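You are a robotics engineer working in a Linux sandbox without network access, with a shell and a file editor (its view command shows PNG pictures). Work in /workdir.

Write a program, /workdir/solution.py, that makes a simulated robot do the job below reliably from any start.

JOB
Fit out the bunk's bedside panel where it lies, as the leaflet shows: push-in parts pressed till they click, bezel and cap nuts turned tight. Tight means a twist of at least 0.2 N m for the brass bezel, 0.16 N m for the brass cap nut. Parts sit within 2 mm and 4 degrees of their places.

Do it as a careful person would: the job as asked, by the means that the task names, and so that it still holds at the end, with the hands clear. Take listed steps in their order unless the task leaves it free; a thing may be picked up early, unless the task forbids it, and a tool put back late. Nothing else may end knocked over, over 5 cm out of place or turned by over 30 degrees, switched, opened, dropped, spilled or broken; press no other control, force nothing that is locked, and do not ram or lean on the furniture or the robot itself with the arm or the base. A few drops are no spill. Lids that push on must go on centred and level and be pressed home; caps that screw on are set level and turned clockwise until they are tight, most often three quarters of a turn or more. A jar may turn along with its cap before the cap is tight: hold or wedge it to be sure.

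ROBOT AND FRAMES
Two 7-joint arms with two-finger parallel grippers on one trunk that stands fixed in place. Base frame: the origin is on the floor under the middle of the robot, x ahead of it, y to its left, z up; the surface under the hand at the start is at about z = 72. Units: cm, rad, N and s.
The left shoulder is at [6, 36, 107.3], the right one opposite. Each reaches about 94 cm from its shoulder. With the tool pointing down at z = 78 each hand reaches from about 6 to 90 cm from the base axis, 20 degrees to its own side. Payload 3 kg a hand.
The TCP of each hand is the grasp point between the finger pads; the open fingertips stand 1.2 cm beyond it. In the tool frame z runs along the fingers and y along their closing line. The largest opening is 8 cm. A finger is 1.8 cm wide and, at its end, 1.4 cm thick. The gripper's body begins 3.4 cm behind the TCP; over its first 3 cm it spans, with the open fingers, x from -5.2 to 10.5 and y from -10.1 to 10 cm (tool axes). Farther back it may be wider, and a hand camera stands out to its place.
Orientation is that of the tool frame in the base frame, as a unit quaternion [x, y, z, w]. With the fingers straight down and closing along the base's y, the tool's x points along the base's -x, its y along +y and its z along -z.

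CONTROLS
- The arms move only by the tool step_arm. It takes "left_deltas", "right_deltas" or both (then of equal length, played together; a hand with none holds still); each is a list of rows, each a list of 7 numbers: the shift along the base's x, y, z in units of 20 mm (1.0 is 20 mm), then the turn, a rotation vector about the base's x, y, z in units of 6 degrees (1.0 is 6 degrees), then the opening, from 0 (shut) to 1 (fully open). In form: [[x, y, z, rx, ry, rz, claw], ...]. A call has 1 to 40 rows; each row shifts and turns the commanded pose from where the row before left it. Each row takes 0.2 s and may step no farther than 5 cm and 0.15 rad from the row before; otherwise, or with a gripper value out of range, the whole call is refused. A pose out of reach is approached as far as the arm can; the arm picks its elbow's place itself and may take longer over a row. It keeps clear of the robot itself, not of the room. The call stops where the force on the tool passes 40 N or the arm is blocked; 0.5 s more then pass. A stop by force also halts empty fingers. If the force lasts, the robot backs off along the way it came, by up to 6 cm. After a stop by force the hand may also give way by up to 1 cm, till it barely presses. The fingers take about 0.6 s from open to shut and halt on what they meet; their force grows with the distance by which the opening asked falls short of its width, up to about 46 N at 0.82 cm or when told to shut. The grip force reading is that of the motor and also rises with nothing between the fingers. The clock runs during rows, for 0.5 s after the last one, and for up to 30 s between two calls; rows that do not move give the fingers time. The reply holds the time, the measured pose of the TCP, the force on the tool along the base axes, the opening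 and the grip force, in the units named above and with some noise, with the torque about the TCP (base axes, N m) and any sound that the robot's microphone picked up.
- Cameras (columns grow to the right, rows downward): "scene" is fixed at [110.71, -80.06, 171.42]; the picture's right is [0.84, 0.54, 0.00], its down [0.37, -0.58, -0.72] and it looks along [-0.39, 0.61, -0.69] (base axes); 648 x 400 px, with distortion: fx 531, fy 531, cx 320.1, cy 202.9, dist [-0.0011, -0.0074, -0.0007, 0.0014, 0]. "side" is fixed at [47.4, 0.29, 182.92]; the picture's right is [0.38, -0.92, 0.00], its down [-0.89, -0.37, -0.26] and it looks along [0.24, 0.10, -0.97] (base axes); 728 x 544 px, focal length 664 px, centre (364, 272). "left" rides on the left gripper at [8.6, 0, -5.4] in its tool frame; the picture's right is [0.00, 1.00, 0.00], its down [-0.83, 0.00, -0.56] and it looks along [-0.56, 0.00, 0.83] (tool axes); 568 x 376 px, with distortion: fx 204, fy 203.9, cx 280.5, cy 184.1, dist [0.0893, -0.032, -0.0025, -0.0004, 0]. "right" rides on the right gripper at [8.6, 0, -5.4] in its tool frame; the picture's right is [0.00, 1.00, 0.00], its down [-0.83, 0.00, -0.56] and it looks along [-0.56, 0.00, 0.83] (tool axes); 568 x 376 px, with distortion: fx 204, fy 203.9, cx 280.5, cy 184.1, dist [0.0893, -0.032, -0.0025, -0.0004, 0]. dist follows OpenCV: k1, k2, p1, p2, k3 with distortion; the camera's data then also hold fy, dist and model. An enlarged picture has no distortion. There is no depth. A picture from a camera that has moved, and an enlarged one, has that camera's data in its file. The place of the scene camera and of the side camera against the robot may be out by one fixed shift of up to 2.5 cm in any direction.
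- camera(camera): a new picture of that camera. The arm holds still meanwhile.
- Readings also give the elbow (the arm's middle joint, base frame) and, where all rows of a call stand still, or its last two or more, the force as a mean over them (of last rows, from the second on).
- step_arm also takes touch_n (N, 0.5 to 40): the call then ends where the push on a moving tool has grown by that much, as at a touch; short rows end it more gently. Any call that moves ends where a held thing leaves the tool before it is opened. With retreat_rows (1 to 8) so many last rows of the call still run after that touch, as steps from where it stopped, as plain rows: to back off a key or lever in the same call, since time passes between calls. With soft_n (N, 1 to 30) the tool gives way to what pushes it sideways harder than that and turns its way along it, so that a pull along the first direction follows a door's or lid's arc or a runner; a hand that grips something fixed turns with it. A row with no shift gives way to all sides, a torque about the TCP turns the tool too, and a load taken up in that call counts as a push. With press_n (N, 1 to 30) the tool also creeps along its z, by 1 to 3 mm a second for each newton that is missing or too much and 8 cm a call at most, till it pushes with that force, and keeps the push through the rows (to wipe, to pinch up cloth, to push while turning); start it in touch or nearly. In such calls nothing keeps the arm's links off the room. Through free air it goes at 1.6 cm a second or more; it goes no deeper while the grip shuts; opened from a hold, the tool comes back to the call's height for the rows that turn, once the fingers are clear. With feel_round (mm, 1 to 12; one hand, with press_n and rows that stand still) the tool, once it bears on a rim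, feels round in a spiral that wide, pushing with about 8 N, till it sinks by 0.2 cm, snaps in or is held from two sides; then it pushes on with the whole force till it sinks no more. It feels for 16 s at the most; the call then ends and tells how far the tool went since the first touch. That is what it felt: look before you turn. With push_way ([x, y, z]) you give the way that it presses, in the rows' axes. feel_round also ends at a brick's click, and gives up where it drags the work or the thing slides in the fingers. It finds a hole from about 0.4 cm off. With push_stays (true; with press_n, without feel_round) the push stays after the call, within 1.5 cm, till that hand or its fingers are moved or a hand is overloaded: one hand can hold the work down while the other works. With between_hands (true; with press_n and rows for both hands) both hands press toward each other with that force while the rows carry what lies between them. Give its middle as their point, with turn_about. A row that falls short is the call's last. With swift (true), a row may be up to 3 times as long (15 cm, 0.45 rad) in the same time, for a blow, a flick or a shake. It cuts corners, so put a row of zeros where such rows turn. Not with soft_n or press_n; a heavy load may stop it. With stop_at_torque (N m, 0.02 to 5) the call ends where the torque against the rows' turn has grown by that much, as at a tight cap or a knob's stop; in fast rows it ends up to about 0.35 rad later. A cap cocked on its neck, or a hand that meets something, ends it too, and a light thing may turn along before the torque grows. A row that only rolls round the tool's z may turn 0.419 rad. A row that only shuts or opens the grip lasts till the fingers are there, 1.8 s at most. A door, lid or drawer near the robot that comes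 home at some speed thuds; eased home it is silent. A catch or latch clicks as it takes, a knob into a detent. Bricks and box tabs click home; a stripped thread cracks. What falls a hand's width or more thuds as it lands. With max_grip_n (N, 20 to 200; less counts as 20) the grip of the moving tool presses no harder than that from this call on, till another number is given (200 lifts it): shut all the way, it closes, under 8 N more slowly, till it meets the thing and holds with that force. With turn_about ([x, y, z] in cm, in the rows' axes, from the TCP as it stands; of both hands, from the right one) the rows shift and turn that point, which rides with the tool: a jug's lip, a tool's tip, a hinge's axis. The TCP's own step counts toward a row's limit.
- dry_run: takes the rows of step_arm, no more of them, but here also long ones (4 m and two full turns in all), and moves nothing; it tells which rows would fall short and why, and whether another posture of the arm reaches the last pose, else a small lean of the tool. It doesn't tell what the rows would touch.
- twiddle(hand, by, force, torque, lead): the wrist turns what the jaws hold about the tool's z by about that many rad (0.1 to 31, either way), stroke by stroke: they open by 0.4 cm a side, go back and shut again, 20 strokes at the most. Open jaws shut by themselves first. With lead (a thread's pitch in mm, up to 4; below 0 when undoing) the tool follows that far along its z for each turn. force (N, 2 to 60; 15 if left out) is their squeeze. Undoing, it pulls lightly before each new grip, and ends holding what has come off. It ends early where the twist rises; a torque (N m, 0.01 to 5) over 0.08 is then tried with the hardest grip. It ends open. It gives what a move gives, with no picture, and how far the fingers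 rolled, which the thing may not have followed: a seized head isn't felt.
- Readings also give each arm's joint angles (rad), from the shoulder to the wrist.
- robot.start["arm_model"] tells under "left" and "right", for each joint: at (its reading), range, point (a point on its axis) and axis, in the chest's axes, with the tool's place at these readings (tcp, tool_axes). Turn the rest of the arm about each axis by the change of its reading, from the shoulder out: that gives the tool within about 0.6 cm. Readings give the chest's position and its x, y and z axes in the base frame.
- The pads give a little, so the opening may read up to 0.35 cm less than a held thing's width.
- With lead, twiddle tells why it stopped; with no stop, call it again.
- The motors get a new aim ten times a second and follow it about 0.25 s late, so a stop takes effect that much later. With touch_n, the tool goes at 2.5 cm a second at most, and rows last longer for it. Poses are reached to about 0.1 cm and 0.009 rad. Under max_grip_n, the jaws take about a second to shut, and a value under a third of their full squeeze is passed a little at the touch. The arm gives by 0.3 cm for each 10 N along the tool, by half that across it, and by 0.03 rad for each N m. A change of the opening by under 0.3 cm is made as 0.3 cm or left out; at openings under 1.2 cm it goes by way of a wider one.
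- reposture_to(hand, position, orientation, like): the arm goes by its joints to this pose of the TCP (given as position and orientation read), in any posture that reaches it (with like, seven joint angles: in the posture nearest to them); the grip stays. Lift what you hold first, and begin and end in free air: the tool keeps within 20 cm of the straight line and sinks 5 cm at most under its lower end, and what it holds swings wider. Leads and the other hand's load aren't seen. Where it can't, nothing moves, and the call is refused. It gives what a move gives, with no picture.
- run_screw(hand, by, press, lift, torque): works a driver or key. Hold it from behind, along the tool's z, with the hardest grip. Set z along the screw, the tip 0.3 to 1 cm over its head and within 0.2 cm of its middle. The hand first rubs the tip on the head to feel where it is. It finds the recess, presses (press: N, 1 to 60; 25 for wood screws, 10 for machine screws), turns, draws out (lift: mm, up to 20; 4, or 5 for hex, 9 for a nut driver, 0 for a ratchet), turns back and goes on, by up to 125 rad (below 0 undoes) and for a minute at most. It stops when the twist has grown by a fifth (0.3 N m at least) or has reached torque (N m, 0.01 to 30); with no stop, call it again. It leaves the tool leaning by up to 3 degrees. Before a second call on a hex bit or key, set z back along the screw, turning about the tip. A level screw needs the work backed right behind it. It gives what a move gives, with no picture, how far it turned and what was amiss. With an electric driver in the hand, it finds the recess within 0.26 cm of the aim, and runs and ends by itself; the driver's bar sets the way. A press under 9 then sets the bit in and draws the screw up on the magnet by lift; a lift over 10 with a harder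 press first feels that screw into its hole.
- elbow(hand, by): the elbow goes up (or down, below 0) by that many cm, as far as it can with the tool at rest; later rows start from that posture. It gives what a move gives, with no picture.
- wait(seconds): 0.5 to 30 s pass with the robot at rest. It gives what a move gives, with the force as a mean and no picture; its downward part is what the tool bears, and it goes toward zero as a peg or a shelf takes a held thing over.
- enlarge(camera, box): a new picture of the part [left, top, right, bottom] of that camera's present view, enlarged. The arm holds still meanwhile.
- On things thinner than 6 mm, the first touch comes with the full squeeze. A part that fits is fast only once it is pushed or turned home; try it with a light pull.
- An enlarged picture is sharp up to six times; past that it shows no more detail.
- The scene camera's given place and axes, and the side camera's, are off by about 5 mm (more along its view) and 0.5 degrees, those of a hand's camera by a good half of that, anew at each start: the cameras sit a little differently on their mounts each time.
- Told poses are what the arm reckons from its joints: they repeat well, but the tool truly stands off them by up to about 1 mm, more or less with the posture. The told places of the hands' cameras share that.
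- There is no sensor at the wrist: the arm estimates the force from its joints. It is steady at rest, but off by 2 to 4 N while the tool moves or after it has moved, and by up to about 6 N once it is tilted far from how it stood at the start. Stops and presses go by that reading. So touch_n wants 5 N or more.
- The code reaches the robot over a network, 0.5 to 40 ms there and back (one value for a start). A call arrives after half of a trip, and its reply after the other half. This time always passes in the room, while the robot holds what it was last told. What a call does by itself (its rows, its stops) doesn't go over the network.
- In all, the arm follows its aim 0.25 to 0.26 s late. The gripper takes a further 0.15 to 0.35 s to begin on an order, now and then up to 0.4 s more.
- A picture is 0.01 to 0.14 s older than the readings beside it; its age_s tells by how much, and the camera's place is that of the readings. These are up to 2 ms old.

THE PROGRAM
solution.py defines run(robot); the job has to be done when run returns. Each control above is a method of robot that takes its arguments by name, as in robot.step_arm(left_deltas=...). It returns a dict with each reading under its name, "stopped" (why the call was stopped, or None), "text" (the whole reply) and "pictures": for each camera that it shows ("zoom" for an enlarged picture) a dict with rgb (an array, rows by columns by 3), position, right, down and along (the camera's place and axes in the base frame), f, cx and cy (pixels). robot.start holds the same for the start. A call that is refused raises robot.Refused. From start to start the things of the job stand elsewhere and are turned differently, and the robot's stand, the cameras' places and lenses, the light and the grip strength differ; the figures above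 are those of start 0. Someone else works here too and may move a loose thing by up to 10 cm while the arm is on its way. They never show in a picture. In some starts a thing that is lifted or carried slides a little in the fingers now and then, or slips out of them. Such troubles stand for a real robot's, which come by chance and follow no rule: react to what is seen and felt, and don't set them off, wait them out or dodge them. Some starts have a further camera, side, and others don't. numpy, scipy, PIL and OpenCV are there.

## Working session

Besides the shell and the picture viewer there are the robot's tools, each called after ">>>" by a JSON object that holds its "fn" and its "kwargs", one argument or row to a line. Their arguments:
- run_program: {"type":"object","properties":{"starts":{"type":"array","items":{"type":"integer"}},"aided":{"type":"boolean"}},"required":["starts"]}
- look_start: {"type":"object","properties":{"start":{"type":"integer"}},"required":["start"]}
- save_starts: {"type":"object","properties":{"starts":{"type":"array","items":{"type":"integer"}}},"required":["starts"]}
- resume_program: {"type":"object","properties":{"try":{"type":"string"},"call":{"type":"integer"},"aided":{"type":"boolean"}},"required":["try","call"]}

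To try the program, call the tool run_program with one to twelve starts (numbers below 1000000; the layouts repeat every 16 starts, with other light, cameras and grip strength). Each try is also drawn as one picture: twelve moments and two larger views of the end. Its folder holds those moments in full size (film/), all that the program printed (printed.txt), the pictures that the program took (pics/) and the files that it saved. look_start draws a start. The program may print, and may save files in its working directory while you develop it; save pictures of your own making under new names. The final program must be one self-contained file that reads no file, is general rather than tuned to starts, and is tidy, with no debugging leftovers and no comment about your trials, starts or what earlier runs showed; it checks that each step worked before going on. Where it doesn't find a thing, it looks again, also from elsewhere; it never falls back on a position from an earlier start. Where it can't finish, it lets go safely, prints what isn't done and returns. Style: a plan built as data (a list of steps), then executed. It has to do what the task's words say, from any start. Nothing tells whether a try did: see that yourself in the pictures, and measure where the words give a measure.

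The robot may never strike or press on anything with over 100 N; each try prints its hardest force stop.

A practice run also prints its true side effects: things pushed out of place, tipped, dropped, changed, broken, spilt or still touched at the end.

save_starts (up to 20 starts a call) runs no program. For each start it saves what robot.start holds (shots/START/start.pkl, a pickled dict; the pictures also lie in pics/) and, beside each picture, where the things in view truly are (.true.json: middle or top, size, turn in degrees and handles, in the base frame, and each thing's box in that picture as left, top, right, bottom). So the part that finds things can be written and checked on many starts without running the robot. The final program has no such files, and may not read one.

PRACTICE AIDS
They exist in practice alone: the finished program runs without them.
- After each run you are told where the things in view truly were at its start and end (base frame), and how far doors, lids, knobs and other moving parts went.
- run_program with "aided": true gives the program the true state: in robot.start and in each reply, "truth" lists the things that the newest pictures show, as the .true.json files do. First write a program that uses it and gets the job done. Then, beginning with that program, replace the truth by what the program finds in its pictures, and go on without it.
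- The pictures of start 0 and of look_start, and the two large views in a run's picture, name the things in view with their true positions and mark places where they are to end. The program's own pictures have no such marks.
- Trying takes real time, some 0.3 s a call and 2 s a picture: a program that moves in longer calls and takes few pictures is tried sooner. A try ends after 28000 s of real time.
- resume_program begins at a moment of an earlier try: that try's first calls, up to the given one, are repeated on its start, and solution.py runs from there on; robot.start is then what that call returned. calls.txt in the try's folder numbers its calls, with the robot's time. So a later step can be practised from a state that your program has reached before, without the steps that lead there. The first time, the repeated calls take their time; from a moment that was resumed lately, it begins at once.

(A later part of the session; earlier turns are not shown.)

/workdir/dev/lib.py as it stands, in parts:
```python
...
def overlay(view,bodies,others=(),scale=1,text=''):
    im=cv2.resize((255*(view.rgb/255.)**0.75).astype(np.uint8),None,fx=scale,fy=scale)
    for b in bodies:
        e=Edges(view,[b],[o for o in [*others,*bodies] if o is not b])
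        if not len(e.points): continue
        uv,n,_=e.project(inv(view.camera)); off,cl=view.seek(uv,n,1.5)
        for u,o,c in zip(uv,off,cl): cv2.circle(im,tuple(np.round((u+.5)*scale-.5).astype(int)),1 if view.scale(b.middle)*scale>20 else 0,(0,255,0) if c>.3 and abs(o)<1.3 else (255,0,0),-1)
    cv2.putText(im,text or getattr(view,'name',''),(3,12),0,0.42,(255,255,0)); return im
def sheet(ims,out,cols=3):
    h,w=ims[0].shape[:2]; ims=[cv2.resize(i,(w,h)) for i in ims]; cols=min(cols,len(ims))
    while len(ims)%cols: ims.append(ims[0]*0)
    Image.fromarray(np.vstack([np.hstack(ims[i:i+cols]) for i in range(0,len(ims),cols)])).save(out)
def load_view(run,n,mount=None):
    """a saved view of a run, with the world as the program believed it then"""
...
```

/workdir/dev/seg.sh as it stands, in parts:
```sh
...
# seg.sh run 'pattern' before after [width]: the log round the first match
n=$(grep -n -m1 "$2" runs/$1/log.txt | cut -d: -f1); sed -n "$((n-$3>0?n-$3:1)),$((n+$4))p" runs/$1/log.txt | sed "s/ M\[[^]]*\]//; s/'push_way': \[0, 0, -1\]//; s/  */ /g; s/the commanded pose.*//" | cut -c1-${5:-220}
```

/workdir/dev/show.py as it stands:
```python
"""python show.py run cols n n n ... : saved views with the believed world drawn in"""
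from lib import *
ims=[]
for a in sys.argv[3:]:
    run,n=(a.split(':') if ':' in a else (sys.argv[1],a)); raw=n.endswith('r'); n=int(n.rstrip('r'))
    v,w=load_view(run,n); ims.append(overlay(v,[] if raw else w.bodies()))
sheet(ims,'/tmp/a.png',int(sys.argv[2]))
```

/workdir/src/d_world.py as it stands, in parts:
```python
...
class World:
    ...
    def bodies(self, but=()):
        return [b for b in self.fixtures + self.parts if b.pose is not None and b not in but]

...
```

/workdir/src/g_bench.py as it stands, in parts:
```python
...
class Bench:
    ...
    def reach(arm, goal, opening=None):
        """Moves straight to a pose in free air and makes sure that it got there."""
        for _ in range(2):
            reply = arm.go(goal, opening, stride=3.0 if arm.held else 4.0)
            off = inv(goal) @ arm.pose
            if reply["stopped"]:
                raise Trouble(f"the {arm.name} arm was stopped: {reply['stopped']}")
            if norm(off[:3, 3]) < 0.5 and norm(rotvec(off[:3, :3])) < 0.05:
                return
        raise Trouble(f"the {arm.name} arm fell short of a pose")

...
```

```bash
cd /workdir; for s in 2 4 6 12 14; do echo "##### $s"; awk '/=== STEP 16/{p=1} p' runs/023_start$s/log.txt | grep -v "  fit \[" | awk '/MOVE.*SEAT/{q=1} /STATE/{q=0} q' | grep -E "touch_n': 8|press_n|heard|entered|MOVE|PRESS|seated|TROUBLE" | sed "s/'push_way': \[0, 0, -1\]//; s/  */ /g; s/the commanded pose.*//; s/stopped: //" | cut -c1-200 | head -24; done
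```

```text
##### 2
MOVE peg r g[-0. 0. 6.3] w2.20 | [ 80.13 -25.45 78.68] y-59.6 t-0.0 r0.0 -> SEAT [65.87 -3.48 80.03] y105.1 t0.0 r-0.0 cost 6.2
 #641 1548s r step6 {'touch_n': 8} -> [65.85 -3.49 80.5 ] y105.1 t-0.1 r-0.1 w1.98 F[0.1 0.5 0.5] M[-0.1 -0.13 -0.06] stopped in row 6 (right hand): TOUCH; 
 entered [ -6.19 -10.04 -0.87] tilt0.3 room True
 #642 1550s r step9 {'press_n': 20, , 'soft_n': 6} -> [65.92 -3.44 79.99] y105.2 t0.3 r0.1 w1.98 F[-1.7 -3.4 20.1] M[0.12 0.31 0.01] heard: snap
 #643 1552s r step6 {'press_n': 3, , 'soft_n': 3} -> [65.9 -3.49 79.99] y105.1 t0.6 r-0.1 w1.98 F[ 4. -0.9 3.1] M[ 0.18 -0.11 0.02] 
 seated True [ -6.2 -10. -1.4] tilt0.0 [True]
MOVE peg r g[0. 0. 6.3] w2.20 | [ 80.13 -25.45 78.68] y-59.6 t-0.0 r0.0 -> SEAT [65.88 -8.48 80.03] y-44.9 t-0.0 r0.0 cost 6.2
 #699 1634s r step6 {'touch_n': 8} -> [65.97 -8.64 80.45] y-44.6 t-0.7 r0.1 w2.04 F[ 0.6 0.4 -0.8] M[-0.14 -0.08 -0.07] stopped in row 6 (right hand): TOUCH; 
 entered [ -6.14 -15.17 -0.94] tilt0.1 room True
 #700 1636s r step9 {'press_n': 20, , 'soft_n': 6} -> [66.03 -8.57 79.98] y-44.6 t-0.8 r-0.1 w2.04 F[-2.9 -3.4 20.7] M[-0.23 0.27 0. ] heard: snap
 #701 1638s r step6 {'press_n': 3, , 'soft_n': 3} -> [65.88 -8.64 79.98] y-44.6 t-0.5 r1.3 w2.04 F[ 2.9 -0.6 3.3] M[ 0.02 0.06 -0.1 ] 
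 seated True [ -6.2 -15. -1.4] tilt0.0 [True]
##### 4
MOVE peg r g[-0. 0. 6.3] w2.20 | [ 80.07 -25.46 78.77] y-69.5 t-0.0 r0.0 -> SEAT [65.81 -3.57 80.12] y105.0 t0.0 r-0.0 cost 6.2
 #542 1240s r step6 {'touch_n': 8} -> [65.78 -3.48 80.7 ] y105.4 t-0.2 r0.0 w2.04 F[-0.4 2.4 -3.8] M[-0.16 -0.05 0.02] stopped in row 5 (right hand): TOUCH; 
 entered [ -6.12 -10.01 -0.74] tilt0.1 room True
 #543 1242s r step9 {'press_n': 20, , 'soft_n': 6} -> [65.96 -3.38 80.32] y105.4 t-0.2 r0.3 w2.04 F[-6.2 -0.5 21.1] M[-0.34 0.32 0.06] 
 #544 1244s r step6 {'press_n': 30, , 'soft_n': 6} -> [66.03 -3.37 80.05] y105.3 t-0.1 r-0.5 w2.04 F[-6. -1.8 29.7] M[-0.25 0.15 0.04] 
 #545 1247s r step13 {'press_n': 30, } -> [66.04 -3.38 80.03] y105.4 t-0.1 r-0.6 w2.04 F[-6.4 -1.9 29.9] M[-0.24 0.13 0.04] 
 #547 1250s r step6 {'press_n': 3, , 'soft_n': 3} -> [66.06 -3.38 80. ] y105.3 t-0.2 r-0.9 w2.07 F[-4.1 0.6 4.2] M[-0.27 0.11 0.03] 
 seated True [ -6.2 -10. -1.4] tilt0.0 []
PRESS peg
 #554 1259s r step4 {'touch_n': 8} -> [65.84 -3.54 81.79] y59.8 t-0.0 r0.2 w0.00 F[-1.9 1. 5.5] M[-0.22 0.02 0.08] 
 #555 1262s r step9 {'press_n': 20, , 'soft_n': 6} -> [65.89 -3.53 81.77] y59.9 t0.4 r-0.1 w0.00 F[-5. 0.2 20.7] M[-0.32 0.05 0.11] 
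 #556 1264s r step6 {'press_n': 30, , 'soft_n': 6} -> [65.88 -3.54 81.76] y59.8 t0.5 r-0.3 w0.00 F[-3.7 0. 28.5] M[-0.33 0.05 0.1 ] 
 #557 1267s r step13 {'press_n': 30, } -> [65.83 -3.51 81.66] y59.8 t0.4 r-0.2 w0.00 F[-8.6 -1.6 31. ] M[-0.34 -0.02 0.09] heard: snap
 #558 1268s r step6 {'press_n': 3, , 'soft_n': 3} -> [65.47 -3.69 81.67] y59.9 t0.2 r0.1 w0.00 F[0. 2.6 3.8] M[-0.07 0.07 0.01] 
 seated True [ -6.2 -10. -1.4] tilt0.0 [True]
MOVE peg r g[ 0. -0. 6.3] w2.20 | [ 80.07 -25.46 78.77] y-69.5 t-0.0 r0.0 -> SEAT [65.82 -8.57 80.12] y-45.0 t-0.0 r0.0 cost 6.2
 #616 1361s r step6 {'touch_n': 8} -> [65.84 -8.58 80.77] y-44.7 t-0.1 r-0.8 w2.00 F[-0.8 1.4 -4.8] M[ 0.01 -0.14 0.01] stopped in row 5 (right hand): TOUCH; 
 entered [ -6.11 -15.03 -0.73] tilt0.3 room True
 #617 1363s r step9 {'press_n': 20, , 'soft_n': 6} -> [66.14 -8.47 80.37] y-44.8 t-0.1 r-1.2 w2.00 F[-5.6 -1.4 20.6] M[-0.34 0.16 0.09] 
 #618 1365s r step6 {'press_n': 30, , 'soft_n': 6} -> [66.16 -8.46 80.35] y-44.8 t-0.1 r-0.9 w2.00 F[-5.6 -0.6 30.6] M[-0.29 0.2 0.11] 
 #619 1368s r step13 {'press_n': 30, } -> [66.14 -8.49 79.98] y-44.8 t0.1 r-0.7 w2.00 F[-6.7 -2. 30.2] M[-0.14 0.03 0.19] heard: snap
 #620 1370s r step6 {'press_n': 3, , 'soft_n': 3} -> [65.98 -8.49 79.97] y-44.8 t0.5 r-0.3 w2.00 F[0.7 1.8 3. ] M[ 0.07 -0.13 0.11] 
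 seated True [ -6.2 -15. -1.4] tilt0.0 [True]
##### 6
MOVE peg r g[ 0. -0. 6.3] w2.20 | [ 79.93 -40.61 78.66] y-74.0 t-0.0 r0.0 -> SEAT [ 65.79 -23.47 80. ] y45.0 t0.0 r0.0 cost 6.2
 #621 1381s r step6 {'touch_n': 8} -> [ 65.89 -23.28 80.43] y44.9 t-0.2 r0.6 w2.00 F[ 0.8 -0.9 0. ] M[0.31 0.01 0.08] stopped in row 6 (right hand): TOUCH; 
 entered [-6.14 -9.85 -0.87] tilt0.1 room True
 #622 1383s r step9 {'press_n': 20, , 'soft_n': 6} -> [ 66.05 -23.18 80.37] y44.9 t-0.1 r0.6 w2.00 F[-2.9 -0.3 19.3] M[0.29 0.13 0.04] 
 #623 1385s r step6 {'press_n': 30, , 'soft_n': 6} -> [ 66.11 -23.15 80.34] y44.9 t0.2 r0.3 w2.00 F[-4. -0.7 28.5] M[ 0.32 0.05 -0.02] 
 #624 1388s r step13 {'press_n': 30, } -> [ 66.02 -23.22 79.96] y44.9 t0.1 r0.3 w2.00 F[-5.4 -1.8 29.3] M[ 0.34 0.15 -0.02] heard: snap
 #625 1390s r step6 {'press_n': 3, , 'soft_n': 3} -> [ 65.8 -23.35 79.96] y44.9 t-0.0 r0.3 w2.00 F[ 1.6 -1.4 3.7] M[ 0.32 0.05 -0.01] 
 seated True [ -6.2 -10. -1.4] tilt0.0 [True]
MOVE peg r g[0. 0. 6.3] w2.20 | [ 79.93 -40.61 78.66] y-74.0 t-0.0 r0.0 -> SEAT [ 65.8 -28.47 80. ] y-60.0 t-0.0 r0.0 cost 6.2
 #688 1508s r step6 {'touch_n': 8} -> [ 65.81 -28.5 81.09] y-59.9 t-0.5 r0.5 w2.03 F[ 0. -0.2 -1.7] M[ 0.36 -0.05 0. ] stopped in row 4 (right hand): TOUCH; 
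 #689 1510s r step8 {'press_n': 8, , 'soft_n': 3} -> [ 65.88 -28.5 80.44] y-59.9 t-0.5 r-0.1 w2.03 F[-0.4 -0.7 7.1] M[0.2 0.04 0.01] 
 entered [ -6.14 -15.07 -0.86] tilt0.4 room True
 #690 1513s r step9 {'press_n': 20, , 'soft_n': 6} -> [ 65.91 -28.45 79.97] y-59.9 t-0.5 r-0.1 w2.03 F[-5.4 -1.2 19.8] M[0.25 0.2 0.18] heard: snap
 #691 1514s r step6 {'press_n': 3, , 'soft_n': 3} -> [ 65.86 -28.46 79.97] y-59.9 t-0.3 r0.3 w2.03 F[2. 0.4 2.8] M[0.32 0.04 0.1 ] 
 seated True [ -6.2 -15. -1.4] tilt0.0 [True]
##### 12
MOVE peg r g[-0. 0. 6.3] w2.20 | [ 79.89 -30.58 78.68] y-73.9 t-0.0 r0.0 -> SEAT [ 65.77 -13.5 80.03] y45.0 t-0.0 r0.0 cost 6.2
 #644 1398s r step6 {'touch_n': 8} -> [ 65.8 -13.42 80.67] y44.5 t-0.0 r-0.4 w2.05 F[-0.4 -1.7 -2.5] M[ 0.13 -0.12 0.12] stopped in row 5 (right hand): TOUCH; 
 entered [-6.2 -9.88 -0.68] tilt0.3 room True
 #645 1400s r step9 {'press_n': 20, , 'soft_n': 6} -> [ 65.98 -13.28 80.48] y44.7 t0.4 r-0.4 w2.05 F[-4.9 -1.1 20.1] M[ 0.18 -0.02 0.09] 
 #646 1402s r step6 {'press_n': 30, , 'soft_n': 6} -> [ 66.11 -13.28 80.45] y44.6 t0.7 r-0.7 w2.05 F[-6.7 -2.8 30.8] M[ 0.17 -0.05 0.06] 
 #647 1405s r step13 {'press_n': 30, } -> [ 66.14 -13.31 80.43] y44.6 t0.7 r-0.7 w2.05 F[-5.8 -2.6 29. ] M[ 0.21 -0.07 0.07] 
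 #649 1408s r step6 {'press_n': 3, , 'soft_n': 3} -> [ 65.89 -13.5 80.4 ] y44.6 t0.2 r-0.7 w2.05 F[ 2. -0.4 4.4] M[ 0.02 -0.13 0.09] 
 seated False [ -6.21 -10.01 -0.95] tilt1.0 []
PRESS peg
 #656 1418s r step5 {'touch_n': 8} -> [ 65.9 -13.45 82.09] y-15.2 t-0.0 r0.3 w0.00 F[-3.8 -0.2 0.1] M[-0.07 -0.42 0.16] stopped in row 5 (right hand): TOUCH; 
 #657 1420s r step9 {'press_n': 20, , 'soft_n': 6} -> [ 66.1 -13.4 82.08] y-15.2 t0.3 r0.5 w0.00 F[-6.8 -1.3 19. ] M[-0.17 -0.42 0.11] 
 #658 1422s r step6 {'press_n': 30, , 'soft_n': 6} -> [ 66.11 -13.4 82.07] y-15.2 t0.5 r0.6 w0.00 F[-7.9 -2.7 29.9] M[-0.19 -0.37 0.13] 
 #659 1425s r step13 {'press_n': 30, } -> [ 66.11 -13.41 82.05] y-15.2 t0.4 r0.6 w0.00 F[-10. -1.6 31.3] M[-0.2 -0.39 0.11] 
 #661 1429s r step6 {'press_n': 3, , 'soft_n': 3} -> [ 66.19 -13.45 82.07] y-15.2 t0.5 r0.6 w0.03 F[-3.7 0.1 3.4] M[-0.26 -0.23 0.15] 
 seated False [ -6.25 -10.02 -1. ] tilt2.7 []
PRESS peg
 #667 1436s r step5 {'touch_n': 8} -> [ 65.83 -13.48 82.06] y-15.2 t0.0 r-0.1 w0.00 F[-2.9 -0.2 1.9] M[-0.03 -0.38 0.12] stopped in row 5 (right hand): TOUCH; 
 #668 1438s r step9 {'press_n': 20, , 'soft_n': 6} -> [ 65.99 -13.48 82.06] y-15.2 t0.3 r0.0 w0.00 F[-7.2 -2.2 18.2] M[-0.22 -0.33 0.09] 
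 #669 1440s r step6 {'press_n': 30, , 'soft_n': 6} -> [ 65.99 -13.48 82.05] y-15.3 t0.7 r0.3 w0.00 F[-6.5 -2.1 30. ] M[-0.2 -0.33 0.08] 
 #670 1443s r step13 {'press_n': 30, } -> [ 65.98 -13.5 82.02] y-15.2 t0.5 r0.3 w0.00 F[-7.5 -1.2 29.7] M[-0.16 -0.32 0.1 ] 
 #672 1446s r step6 {'press_n': 3, , 'soft_n': 3} -> [ 66.06 -13.49 81.99] y-15.2 t0.2 r0.5 w0.00 F[-2.3 -1.5 2.7] M[ 0.25 -0.22 0.01] 
 seated False [ -6.27 -10.03 -1.04] tilt2.4 []
PRESS peg
 #678 1453s r step5 {'touch_n': 8} -> [ 65.75 -13.5 81.99] y-15.5 t-0.0 r0.0 w0.00 F[-3.6 0.3 1.4] M[ 0.06 -0.35 0.13] stopped in row 5 (right hand): TOUCH; 
##### 14
MOVE peg r g[ 0. -0. 6.3] w2.20 | [ 80.11 -30.6 78.76] y-59.9 t-0.0 r0.0 -> SEAT [ 65.85 -13.54 80.11] y44.9 t-0.0 r-0.0 cost 6.2
 #674 1558s r step6 {'touch_n': 8} -> [ 66.1 -13.2 80.67] y44.9 t-0.4 r0.2 w2.02 F[ 2. -0.3 2.1] M[-0.02 0.08 0.2 ] stopped in row 6 (right hand): TOUCH; 
 entered [-5.94 -9.75 -0.81] tilt0.3 room True
 #675 1560s r step9 {'press_n': 20, , 'soft_n': 6} -> [ 66.27 -13.1 80.6 ] y45.0 t0.0 r0.0 w2.02 F[ 0.3 -1.1 20. ] M[0.19 0.2 0.25] 
 #676 1562s r step6 {'press_n': 30, , 'soft_n': 6} -> [ 66.33 -13.11 80.55] y45.0 t0.2 r-0.1 w2.02 F[-2.5 -3.5 29.5] M[0.19 0.03 0.25] 
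 #677 1565s r step13 {'press_n': 30, } -> [ 66.33 -13.1 80.52] y44.9 t0.3 r-0.1 w2.02 F[-3.7 -3.7 31.9] M[0.18 0.03 0.22] 
 #679 1568s r step6 {'press_n': 3, , 'soft_n': 3} -> [ 66.33 -13.1 80.5 ] y45.0 t0.3 r-0.1 w2.02 F[-0.7 -1.5 3. ] M[0.28 0.23 0.33] 
 seated False [-5.85 -9.69 -1.05] tilt0.9 []
PRESS peg
 #687 1578s r step5 {'touch_n': 8} -> [ 65.94 -13.5 82.26] y0.3 t-0.1 r0.0 w0.00 F[ 1.5 -0.8 1. ] M[0.23 0.21 0.02] stopped in row 4 (right hand): TOUCH; 
 #688 1580s r step9 {'press_n': 20, , 'soft_n': 6} -> [ 66.08 -13.47 82.23] y0.3 t0.5 r0.2 w0.00 F[-0.1 -2.6 20.1] M[0.27 0.33 0. ] 
 #689 1582s r step6 {'press_n': 30, , 'soft_n': 6} -> [ 66.14 -13.43 82.2 ] y-0.2 t0.7 r0.1 w0.00 F[-4.4 -1.7 30.5] M[0.08 0.24 0.11] 
 #690 1585s r step13 {'press_n': 30, } -> [ 66.13 -13.43 82.2 ] y-0.2 t0.7 r0.1 w0.00 F[-4.6 -1.4 30.8] M[0.07 0.24 0.12] 
 #692 1588s r step6 {'press_n': 3, , 'soft_n': 3} -> [ 66.28 -13.42 82.18] y-0.2 t0.8 r0.1 w0.00 F[ 0.3 -1.2 3.8] M[0.16 0.13 0.02] 
 seated False [-6.02 -9.95 -1.03] tilt1.0 []
PRESS peg
 #698 1595s r step5 {'touch_n': 8} -> [ 65.91 -13.48 82.19] y0.3 t-0.2 r0.1 w0.00 F[ 0.1 -0.8 0.3] M[-0.08 -0.04 0.15] stopped in row 5 (right hand): TOUCH; 
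 #699 1597s r step9 {'press_n': 20, , 'soft_n': 6} -> [ 66.09 -13.4 82.17] y0.3 t0.2 r0.3 w0.00 F[-2.4 -0.6 20.8] M[-0.19 0.13 0.22] 
 #700 1599s r step6 {'press_n': 30, , 'soft_n': 6} -> [ 66.13 -13.38 82.15] y0.3 t0.5 r0.3 w0.00 F[-4.5 -0.2 29.8] M[-0.3 0.11 0.27] 
 #701 1602s r step13 {'press_n': 30, } -> [ 66.13 -13.39 82.15] y0.3 t0.5 r0.3 w0.00 F[-5.2 -0.4 31.4] M[-0.32 0.12 0.26] 
 #703 1605s r step6 {'press_n': 3, , 'soft_n': 3} -> [ 66.26 -13.38 82.12] y0.3 t0.6 r0.3 w0.00 F[ 0.9 -1.9 2.6] M[-0.01 0.25 -0.05] 
 seated False [ -6.19 -10.02 -1. ] tilt2.1 []
PRESS peg
 #709 1612s r step5 {'touch_n': 8} -> [ 65.89 -13.5 82.13] y-0.0 t0.3 r0.2 w0.00 F[ 0.7 -0.2 0.5] M[-0.03 0.1 0.16] stopped in row 5 (right hand): TOUCH; 
```

```bash
cd /workdir; cat dev/t_plan.py; echo; grep -n "STEP 17" runs/023_start1/log.txt; awk '/=== STEP 17/{p=1} p' runs/023_start1/log.txt | grep -v "  fit \[" | grep -v "^   #" | head -20; grep -E "^   peg|^   block|^   panel" runs/023_start1/log.txt; echo; grep -v "^   #" runs/023_start9/log.txt | grep -v "  fit \[" | tail -12; grep -E "^   opal|^   panel" runs/023_start9/log.txt
```

```text
from lib import *
def true_world(s):
    w=World(); yc=YC[s]
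    w.set_panel(placed(72,yc,75.15)); w.rack.pose=placed(78.25,yc+32,72); w.block.pose=placed(80,yc-29.5,72)
    w.leaflet.pose=placed(96,yc,72)
    T=truth_of(s)
    for p in w.parts:
        t=[t for t in T if t['name']==p.name]
        if t: p.pose=true_pose(t[0]); T.remove(t[0])
    return w
def arms_of(s):
    D=start_of(s); rb=SimpleNamespace(start=D); rd=dict(D); return [Arm(rb,rd,[],h) for h in ('left','right')]
def describe(m,p):
    a=p.pose@m.grasp; b=m.goal@m.grasp
    f=lambda T:f"{np.round(T[:3,3],1)} yaw{swing_and_yaw(T)[1]:.0f} tilt{-np.degrees(np.arcsin(T[2,0])):.0f} slack{m.arm.posture(T).slack:.2f}"
    return f"{m.arm.name[0]} g{np.round(m.grasp[:3,3],2)} w{m.width:.2f} | {f(a)} -> {'SEAT' if m.place.step else 'block' if m.place.host else 'put'} {f(b)} cost {m.cost:.1f}{' ROUGH' if m.rough else ''}"
if __name__=='__main__':
  for k,v in KINDS.items():
    t=time.time(); g=grasps_of(v)
    if len(sys.argv)<3: print(k,len(g.tools),np.round(np.percentile(g.costs,[0,50,100]),1),np.unique(np.round(g.widths,1)),round(time.time()-t,1))
  rnd=np.random.default_rng(1)
  for s in map(int,sys.argv[1:]):
    w=true_world(s); arms=arms_of(s); print('START',s)
    for p in w.parts:
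        if p.name=='peg':
            for _ in range(200):
                T=placed(rnd.uniform(56,88),YC[s]-rnd.uniform(22,45),72,rnd.uniform(0,360))@p.kind.rests[0]; H=Heights(w)
                if H.over(H.roomy,apply(T,p.shape.hull)).min()>-0.02 and norm(T[:2,3]-[6,-36])<84: p.pose=T; break
    ghost=lambda st:Body('',KINDS[st.part].shape,'',w.panel.pose@st.seat)
    for n,(p,st) in enumerate(zip(w.parts,PLAN)):
        if p.pose is None: print('no pose',p.name); continue
        for j in range(n+1,18):
            q=w.parts[j]
            if n>=8 and q.pose is not None and not Planner(w,arms,q,PLAN[j],[ghost(st)]).can_grip() and Planner(w,arms,q,PLAN[j]).can_grip():
                m=Planner(w,arms,q,PLAN[j],[ghost(x) for x in PLAN[n:j]]).plan(aside=True)
                print('  ASIDE',q.name,describe(m,q) if m else None)
                if m: q.pose=m.goal
        for i in range(5):
            t=time.time(); m=Planner(w,arms,p,st).plan()
            if m is None: print('  NO PLAN',p.name,p.pose[:3,3]); break
            print(' ',p.name[-12:].ljust(12),describe(m,p),f'{time.time()-t:.1f}s'); p.pose=m.goal
            if m.place.step: break
        p.pose=w.panel.pose@st.seat; p.step=st

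1008:=== STEP 17 peg cpu174
=== STEP 17 peg cpu174
FORGET peg [83.81 -6.71 72.95]
TROUBLE in next_move : there is no way to grip the peg
SEARCH peg
      identify brown 10 at[84.47 -6.79 71.99]: peg [83.82 -6.8  72.95] up[ 1.   -0.    0.05] x102 z-78 score22.8 cover0.70 q0.79 sight0.99 good=True 0.3s
FORGET peg [83.82 -6.8  72.95]
TROUBLE in next_move : there is no way to grip the peg
Stopped, because there is no way to grip the peg. Not fitted: peg.
   panel [72.01 16.53 75.14] -0.0
   block [ 80.   -12.97  71.99] -0.3
   peg [83.81 -6.71 72.95] up[ 1.   -0.    0.05] x103 z-77
   peg [ 87.74 -19.78  72.95] up[1.   0.   0.05] x-103 z77

      seated True [ 5.5 -9.   0. ] tilt0.0 [True]
FITTED True
STATE s7 after call 309
=== STEP 7 opal lens cpu121
FORGET opal lens [91.76 24.51 72.64]
TROUBLE in next_move : there is no way to grip the opal lens
SEARCH opal lens
      identify white 21 at[64.59 37.   74.92]: None 0.0s
      identify white 19 at[92.33 24.4  72.01]: opal lens [91.79 24.49 72.63] up[-0.  0.  1.] x-0 z-8 score35.2 cover0.90 q0.86 sight0.99 good=True 0.3s
FORGET opal lens [91.79 24.49 72.63]
TROUBLE in next_move : there is no way to grip the opal lens
Stopped, because there is no way to grip the opal lens. Not fitted: opal lens, dimmer knob, brass bezel, left ledge bracket, right ledge bracket, ledge board, book bar, brass cap nut, brass cap nut, peg, peg.
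   panel [72.03 -8.54 75.16] 0.1
   opal lens [91.76 24.51 72.64] up[-0. -0.  1.] x0 z11
```

```bash
cd /workdir; grep -E "fit \['(peg block|rack|leaflet)" runs/023_start11/log.txt | head -12; grep -E "^   (block|rack)" runs/023_start*/log.txt; for s in 1 2 3 4 5 6 7 8 9 11 12 14; do grep -m1 "fit \['peg block" runs/023_start$s/log.txt; done
```

```text
      fit ['leaflet'] views[5, 9, 6, 4] shift[-0.51  0.17  0.01] turn[-0.    0.    0.57] q0.82 len1663 
      fit ['rack'] views[2, 7, 1, 9] shift[-0.8  -0.05 -0.  ] turn[ 0.   -0.    0.69] q0.80 len1587 
      fit ['peg block'] views[3, 11, 4, 5] shift[ 0.12  0.03 -0.  ] turn[ 0.   -0.    0.42] q0.46 len890 
      fit ['peg block'] views[149] shift[-0.   -0.05 -0.  ] turn[ 0.    0.   -0.01] q0.20 len32 
      fit ['peg block'] views[150] shift[-0. -0. -0.] turn[ 0.  0. -0.] q0.01 len58 
      fit ['peg block'] views[151] shift[ 0.05 -0.17 -0.  ] turn[ 0.    0.   -0.03] q0.45 len56 
      fit ['peg block'] views[152] shift[0. 0. 0.] turn[-0. -0.  0.] q0.00 len82 
      fit ['peg block'] views[153] shift[0.01 0.06 0.  ] turn[-0.  0.  0.] q0.53 len23 
      fit ['peg block'] views[154] shift[-0.   -0.04 -0.  ] turn[ 0. -0.  0.] q0.15 len128 
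      fit ['peg block'] views[160] shift[-0.   -0.01 -0.  ] turn[ 0.  0. -0.] q0.17 len42 
      fit ['peg block'] views[161] shift[-0. -0. -0.] turn[ 0.  0. -0.] q0.02 len84 
      fit ['peg block'] views[162] shift[-0.   -0.04 -0.  ] turn[ 0.    0.   -0.01] q0.10 len21 
runs/023_start1/log.txt:   rack [78.95 48.52 71.99] 0.1
runs/023_start1/log.txt:   block [ 80.   -12.97  71.99] -0.3
runs/023_start11/log.txt:   rack [78.95 28.47 71.99] -0.1
runs/023_start11/log.txt:   block [ 80.87 -32.95  72.  ] -0.3
runs/023_start12/log.txt:   rack [78.92 28.48 71.97] 0.0
runs/023_start12/log.txt:   block [ 79.94 -32.98  71.98] 1.1
runs/023_start14/log.txt:   rack [79.02 28.39 72.06] -0.2
runs/023_start14/log.txt:   block [ 80.12 -33.    72.06] 0.1
runs/023_start2/log.txt:   rack [79.11 38.55 71.98] -1.0
runs/023_start2/log.txt:   block [ 80.12 -23.05  71.98] 0.4
runs/023_start3/log.txt:   rack [78.93 23.45 71.95] -0.0
runs/023_start3/log.txt:   block [ 79.95 -38.    71.95] 1.1
runs/023_start4/log.txt:   rack [78.92 38.28 72.06] -0.3
runs/023_start4/log.txt:   block [ 79.84 -23.07  72.07] 5.5
runs/023_start5/log.txt:   rack [78.92 23.35 72.03] -0.1
runs/023_start5/log.txt:   block [ 80.02 -37.95  72.03] -1.4
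runs/023_start6/log.txt:   rack [78.89 18.56 71.95] 0.0
runs/023_start6/log.txt:   block [ 79.97 -43.01  71.96] 1.0
runs/023_start7/log.txt:   rack [78.91 38.42 71.99] -0.1
runs/023_start7/log.txt:   block [ 79.97 -23.01  72.  ] 1.3
runs/023_start8/log.txt:   rack [78.89 33.55 71.97] -0.1
runs/023_start8/log.txt:   block [ 79.95 -27.99  71.97] 1.0
runs/023_start9/log.txt:   rack [78.93 23.38 72.01] 0.0
runs/023_start9/log.txt:   block [ 80.08 -38.04  72.01] 0.1
      fit ['peg block'] views[4, 11, 5, 3] shift[ 0. -0. -0.] turn[-0.    0.    1.15] q0.79 len938 
      fit ['peg block'] views[4, 11, 5, 3] shift[ 0.12 -0.08 -0.  ] turn[ 0.    0.   -1.82] q0.84 len911 
      fit ['peg block'] views[3, 5, 11, 4] shift[-0.3   0.01  0.  ] turn[ 0.   -0.   -3.41] q0.80 len809 
      fit ['peg block'] views[4, 11, 5, 3] shift[-0.16  0.24  0.  ] turn[ 0.   -0.   -2.78] q0.62 len929 
      fit ['peg block'] views[3, 5, 11, 4] shift[-0.23  0.07 -0.  ] turn[-0.  -0.   3.9] q0.76 len842 
      fit ['peg block'] views[3, 5, 11, 4] shift[-0.03 -0.04  0.  ] turn[ 0.  -0.  -3.5] q0.84 len734 
      fit ['peg block'] views[4, 11, 5, 3] shift[-0.03  0.01 -0.  ] turn[ 0.    0.   -3.94] q0.80 len911 
      fit ['peg block'] views[4, 3, 11, 5] shift[-0.05  0.22 -0.  ] turn[ 0.   -0.   -3.53] q0.79 len931 
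      fit ['peg block'] views[3, 5, 11, 4] shift[-0.42 -0.    0.  ] turn[ 0.  -0.   0.1] q0.85 len868 
      fit ['peg block'] views[3, 11, 4, 5] shift[ 0.12  0.03 -0.  ] turn[ 0.   -0.    0.42] q0.46 len890 
      fit ['peg block'] views[3, 11, 4, 5] shift[-0.06  0.02 -0.  ] turn[ 0.    0.   -4.12] q0.82 len914 
      fit ['peg block'] views[3, 11, 4, 5] shift[-0.38  0.05  0.  ] turn[ 0.   -0.    0.06] q0.84 len914 
```

```bash
cd /workdir/dev; grep -E "fit \['peg block" ../runs/023_start12/log.txt | head; grep -E "fit \['peg block" ../runs/023_start2/log.txt | head -5;  python show.py 023_start11 3 12r 14r 149r 149 151 023_start14:178r
```

```text
      fit ['peg block'] views[3, 11, 4, 5] shift[-0.06  0.02 -0.  ] turn[ 0.    0.   -4.12] q0.82 len914 
      fit ['peg block'] views[174] shift[-0.   -0.09  0.  ] turn[-0.    0.   -0.14] q0.59 len391 
      fit ['peg block'] views[175] shift[ 0.02 -0.02  0.  ] turn[-0.    0.   -0.19] q0.64 len494 
      fit ['peg block'] views[186] shift[0.12 0.15 0.  ] turn[ 0.   -0.   -0.04] q0.81 len475 
      fit ['peg block'] views[187] shift[0.02 0.02 0.01] turn[ 0.   -0.    0.02] q0.56 len698 
      fit ['peg block'] views[4, 11, 5, 3] shift[ 0.12 -0.08 -0.  ] turn[ 0.    0.   -1.82] q0.84 len911 
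      fit ['peg block'] views[164] shift[-0.05 -0.03  0.  ] turn[ 0.   -0.   -0.14] q0.92 len655 
      fit ['peg block'] views[165] shift[ 0.01 -0.    0.  ] turn[ 0.  -0.  -0.1] q0.93 len655 
      fit ['peg block'] views[176] shift[-0.07 -0.05 -0.  ] turn[ 0.    0.   -0.11] q0.94 len561 
      fit ['peg block'] views[177] shift[0.01 0.04 0.01] turn[-0.   -0.   -0.11] q0.91 len662 
```

View /tmp/a.png

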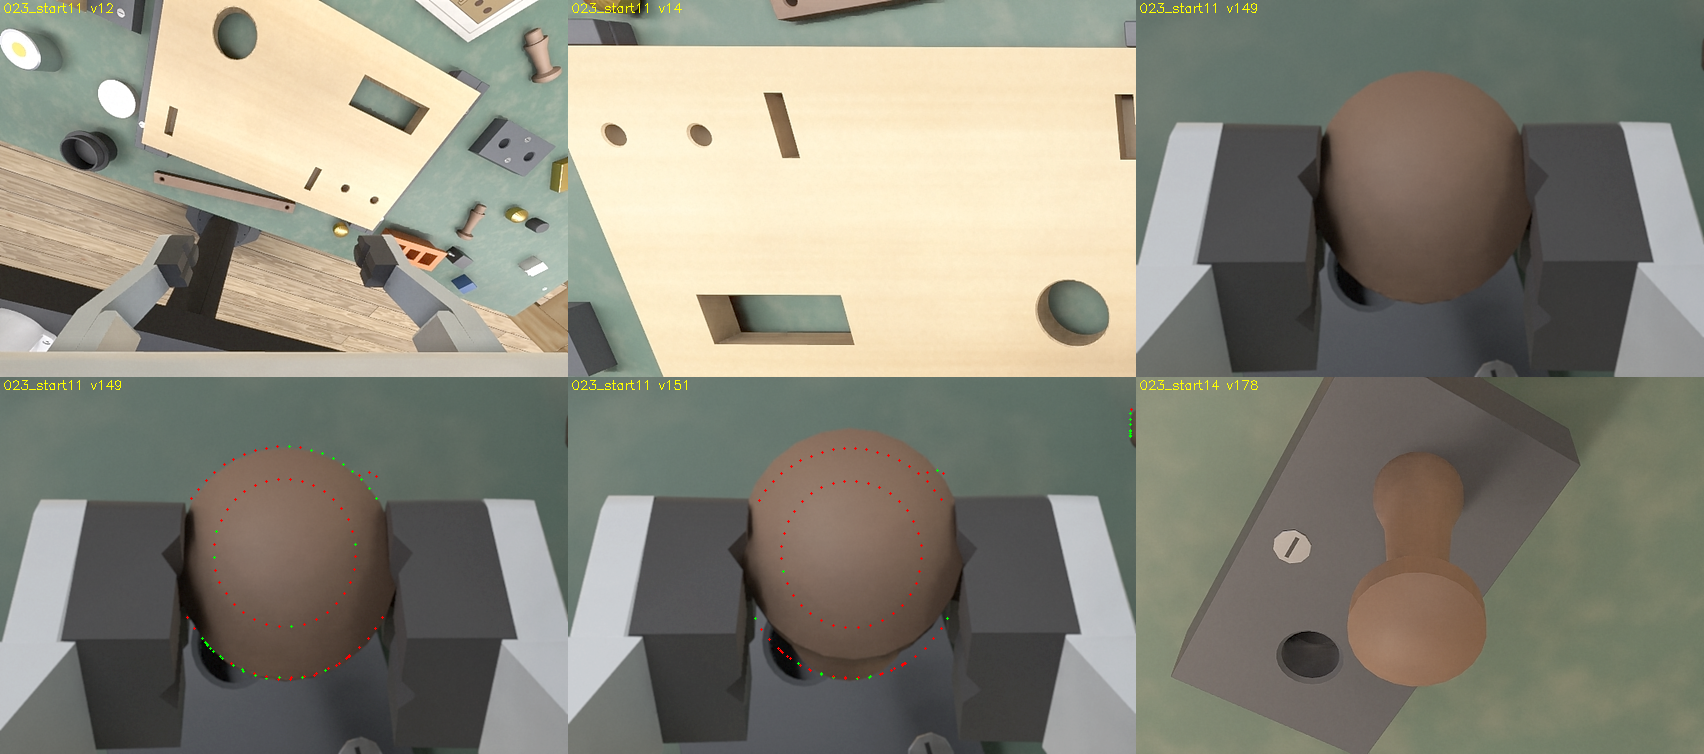

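```bash
cd /workdir/dev; grep -E "fit \['peg'\]" ../runs/023_start14/log.txt | head -30;  python - <<'E'
from lib import *
ims=[]
for run,n in (('023_start14',174),('023_start14',175),('023_start14',176),('023_start14',180)):
    v,w=load_view(run,n); ims.append(overlay(v,w.bodies(),scale=1.5))
sheet(ims,'/tmp/a.png',2)
E
```

```text
      fit ['peg'] views[174] shift[ 0.56 -0.23  0.05] turn[-0.05  0.05  2.74] q0.67 len1299 
      fit ['peg'] views[175] shift[-0.04 -0.02  0.07] turn[ 0.12 -0.1   0.08] q0.60 len1638 
      fit ['peg'] views[176] shift[-0.01  0.07 -0.02] turn[-0.03 -0.01  0.01] q0.53 len950 
      fit ['peg'] views[176] shift[-0.    0.06 -0.02] turn[-0.1  -0.13 -0.08] q0.48 len939 
      fit ['peg'] views[177] shift[-0.01  0.01  0.02] turn[-0.01 -0.03 -0.01] q0.55 len943 
      fit ['peg'] views[177] shift[0.01 0.01 0.  ] turn[-0.01 -1.97  0.  ] q0.61 len1120 
      fit ['peg'] views[178] shift[ 0.06 -0.12  0.03] turn[ 0.12  0.03 -0.  ] q0.70 len1116 
      fit ['peg'] views[179] shift[ 0.01 -0.01  0.04] turn[ 0.03  0.01 -0.  ] q0.75 len1174 
      fit ['peg'] views[180] shift[ 0.02 -0.06 -0.03] turn[ 0.12 -0.19  0.  ] q0.74 len842 
      fit ['peg'] views[180] shift[ 0.05 -0.06 -0.05] turn[ 0.13 -0.41  0.  ] q0.75 len848 
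      fit ['peg'] views[181] shift[ 0.01 -0.03 -0.03] turn[-0.03  0.02 -0.  ] q0.76 len893 
      fit ['peg'] views[181] shift[ 0.03 -0.03 -0.04] turn[-0.04 -0.01 -0.  ] q0.76 len894 
      fit ['peg'] views[182] shift[0.02 0.   0.52] turn[-1.11  2.42 -0.01] q0.75 len908 
      fit ['peg'] views[182] shift[-0.23 -0.07 -0.08] turn[0.73 0.65 0.19] q0.57 len938 
      fit ['peg'] views[183] shift[ 0.01 -0.01  0.43] turn[-0.7   2.16 -0.01] q0.76 len995 
      fit ['peg'] views[183] shift[-0.17 -0.26  0.03] turn[-1.09  0.85 -0.02] q0.62 len984 
      fit ['peg'] views[184] shift[ 0.01 -0.01  0.39] turn[-0.75  1.99 -0.01] q0.76 len1003 
      fit ['peg'] views[184] shift[-0.16 -0.07  0.03] turn[-0.68  0.94  0.09] q0.77 len1003 
      fit ['peg'] views[185] shift[ 0.   -0.01  0.26] turn[-0.66  1.87 -0.01] q0.75 len1000 
      fit ['peg'] views[185] shift[-0.04  0.   -0.12] turn[0.1  0.07 0.03] q0.76 len1002 
      fit ['peg'] views[186] shift[ 0.08  0.15 -0.  ] turn[-0.05 -0.03  0.21] q0.73 len1133 
      fit ['peg'] views[187] shift[ 0.03 -0.03  0.01] turn[-0.03 -0.    0.01] q0.75 len1174 
```

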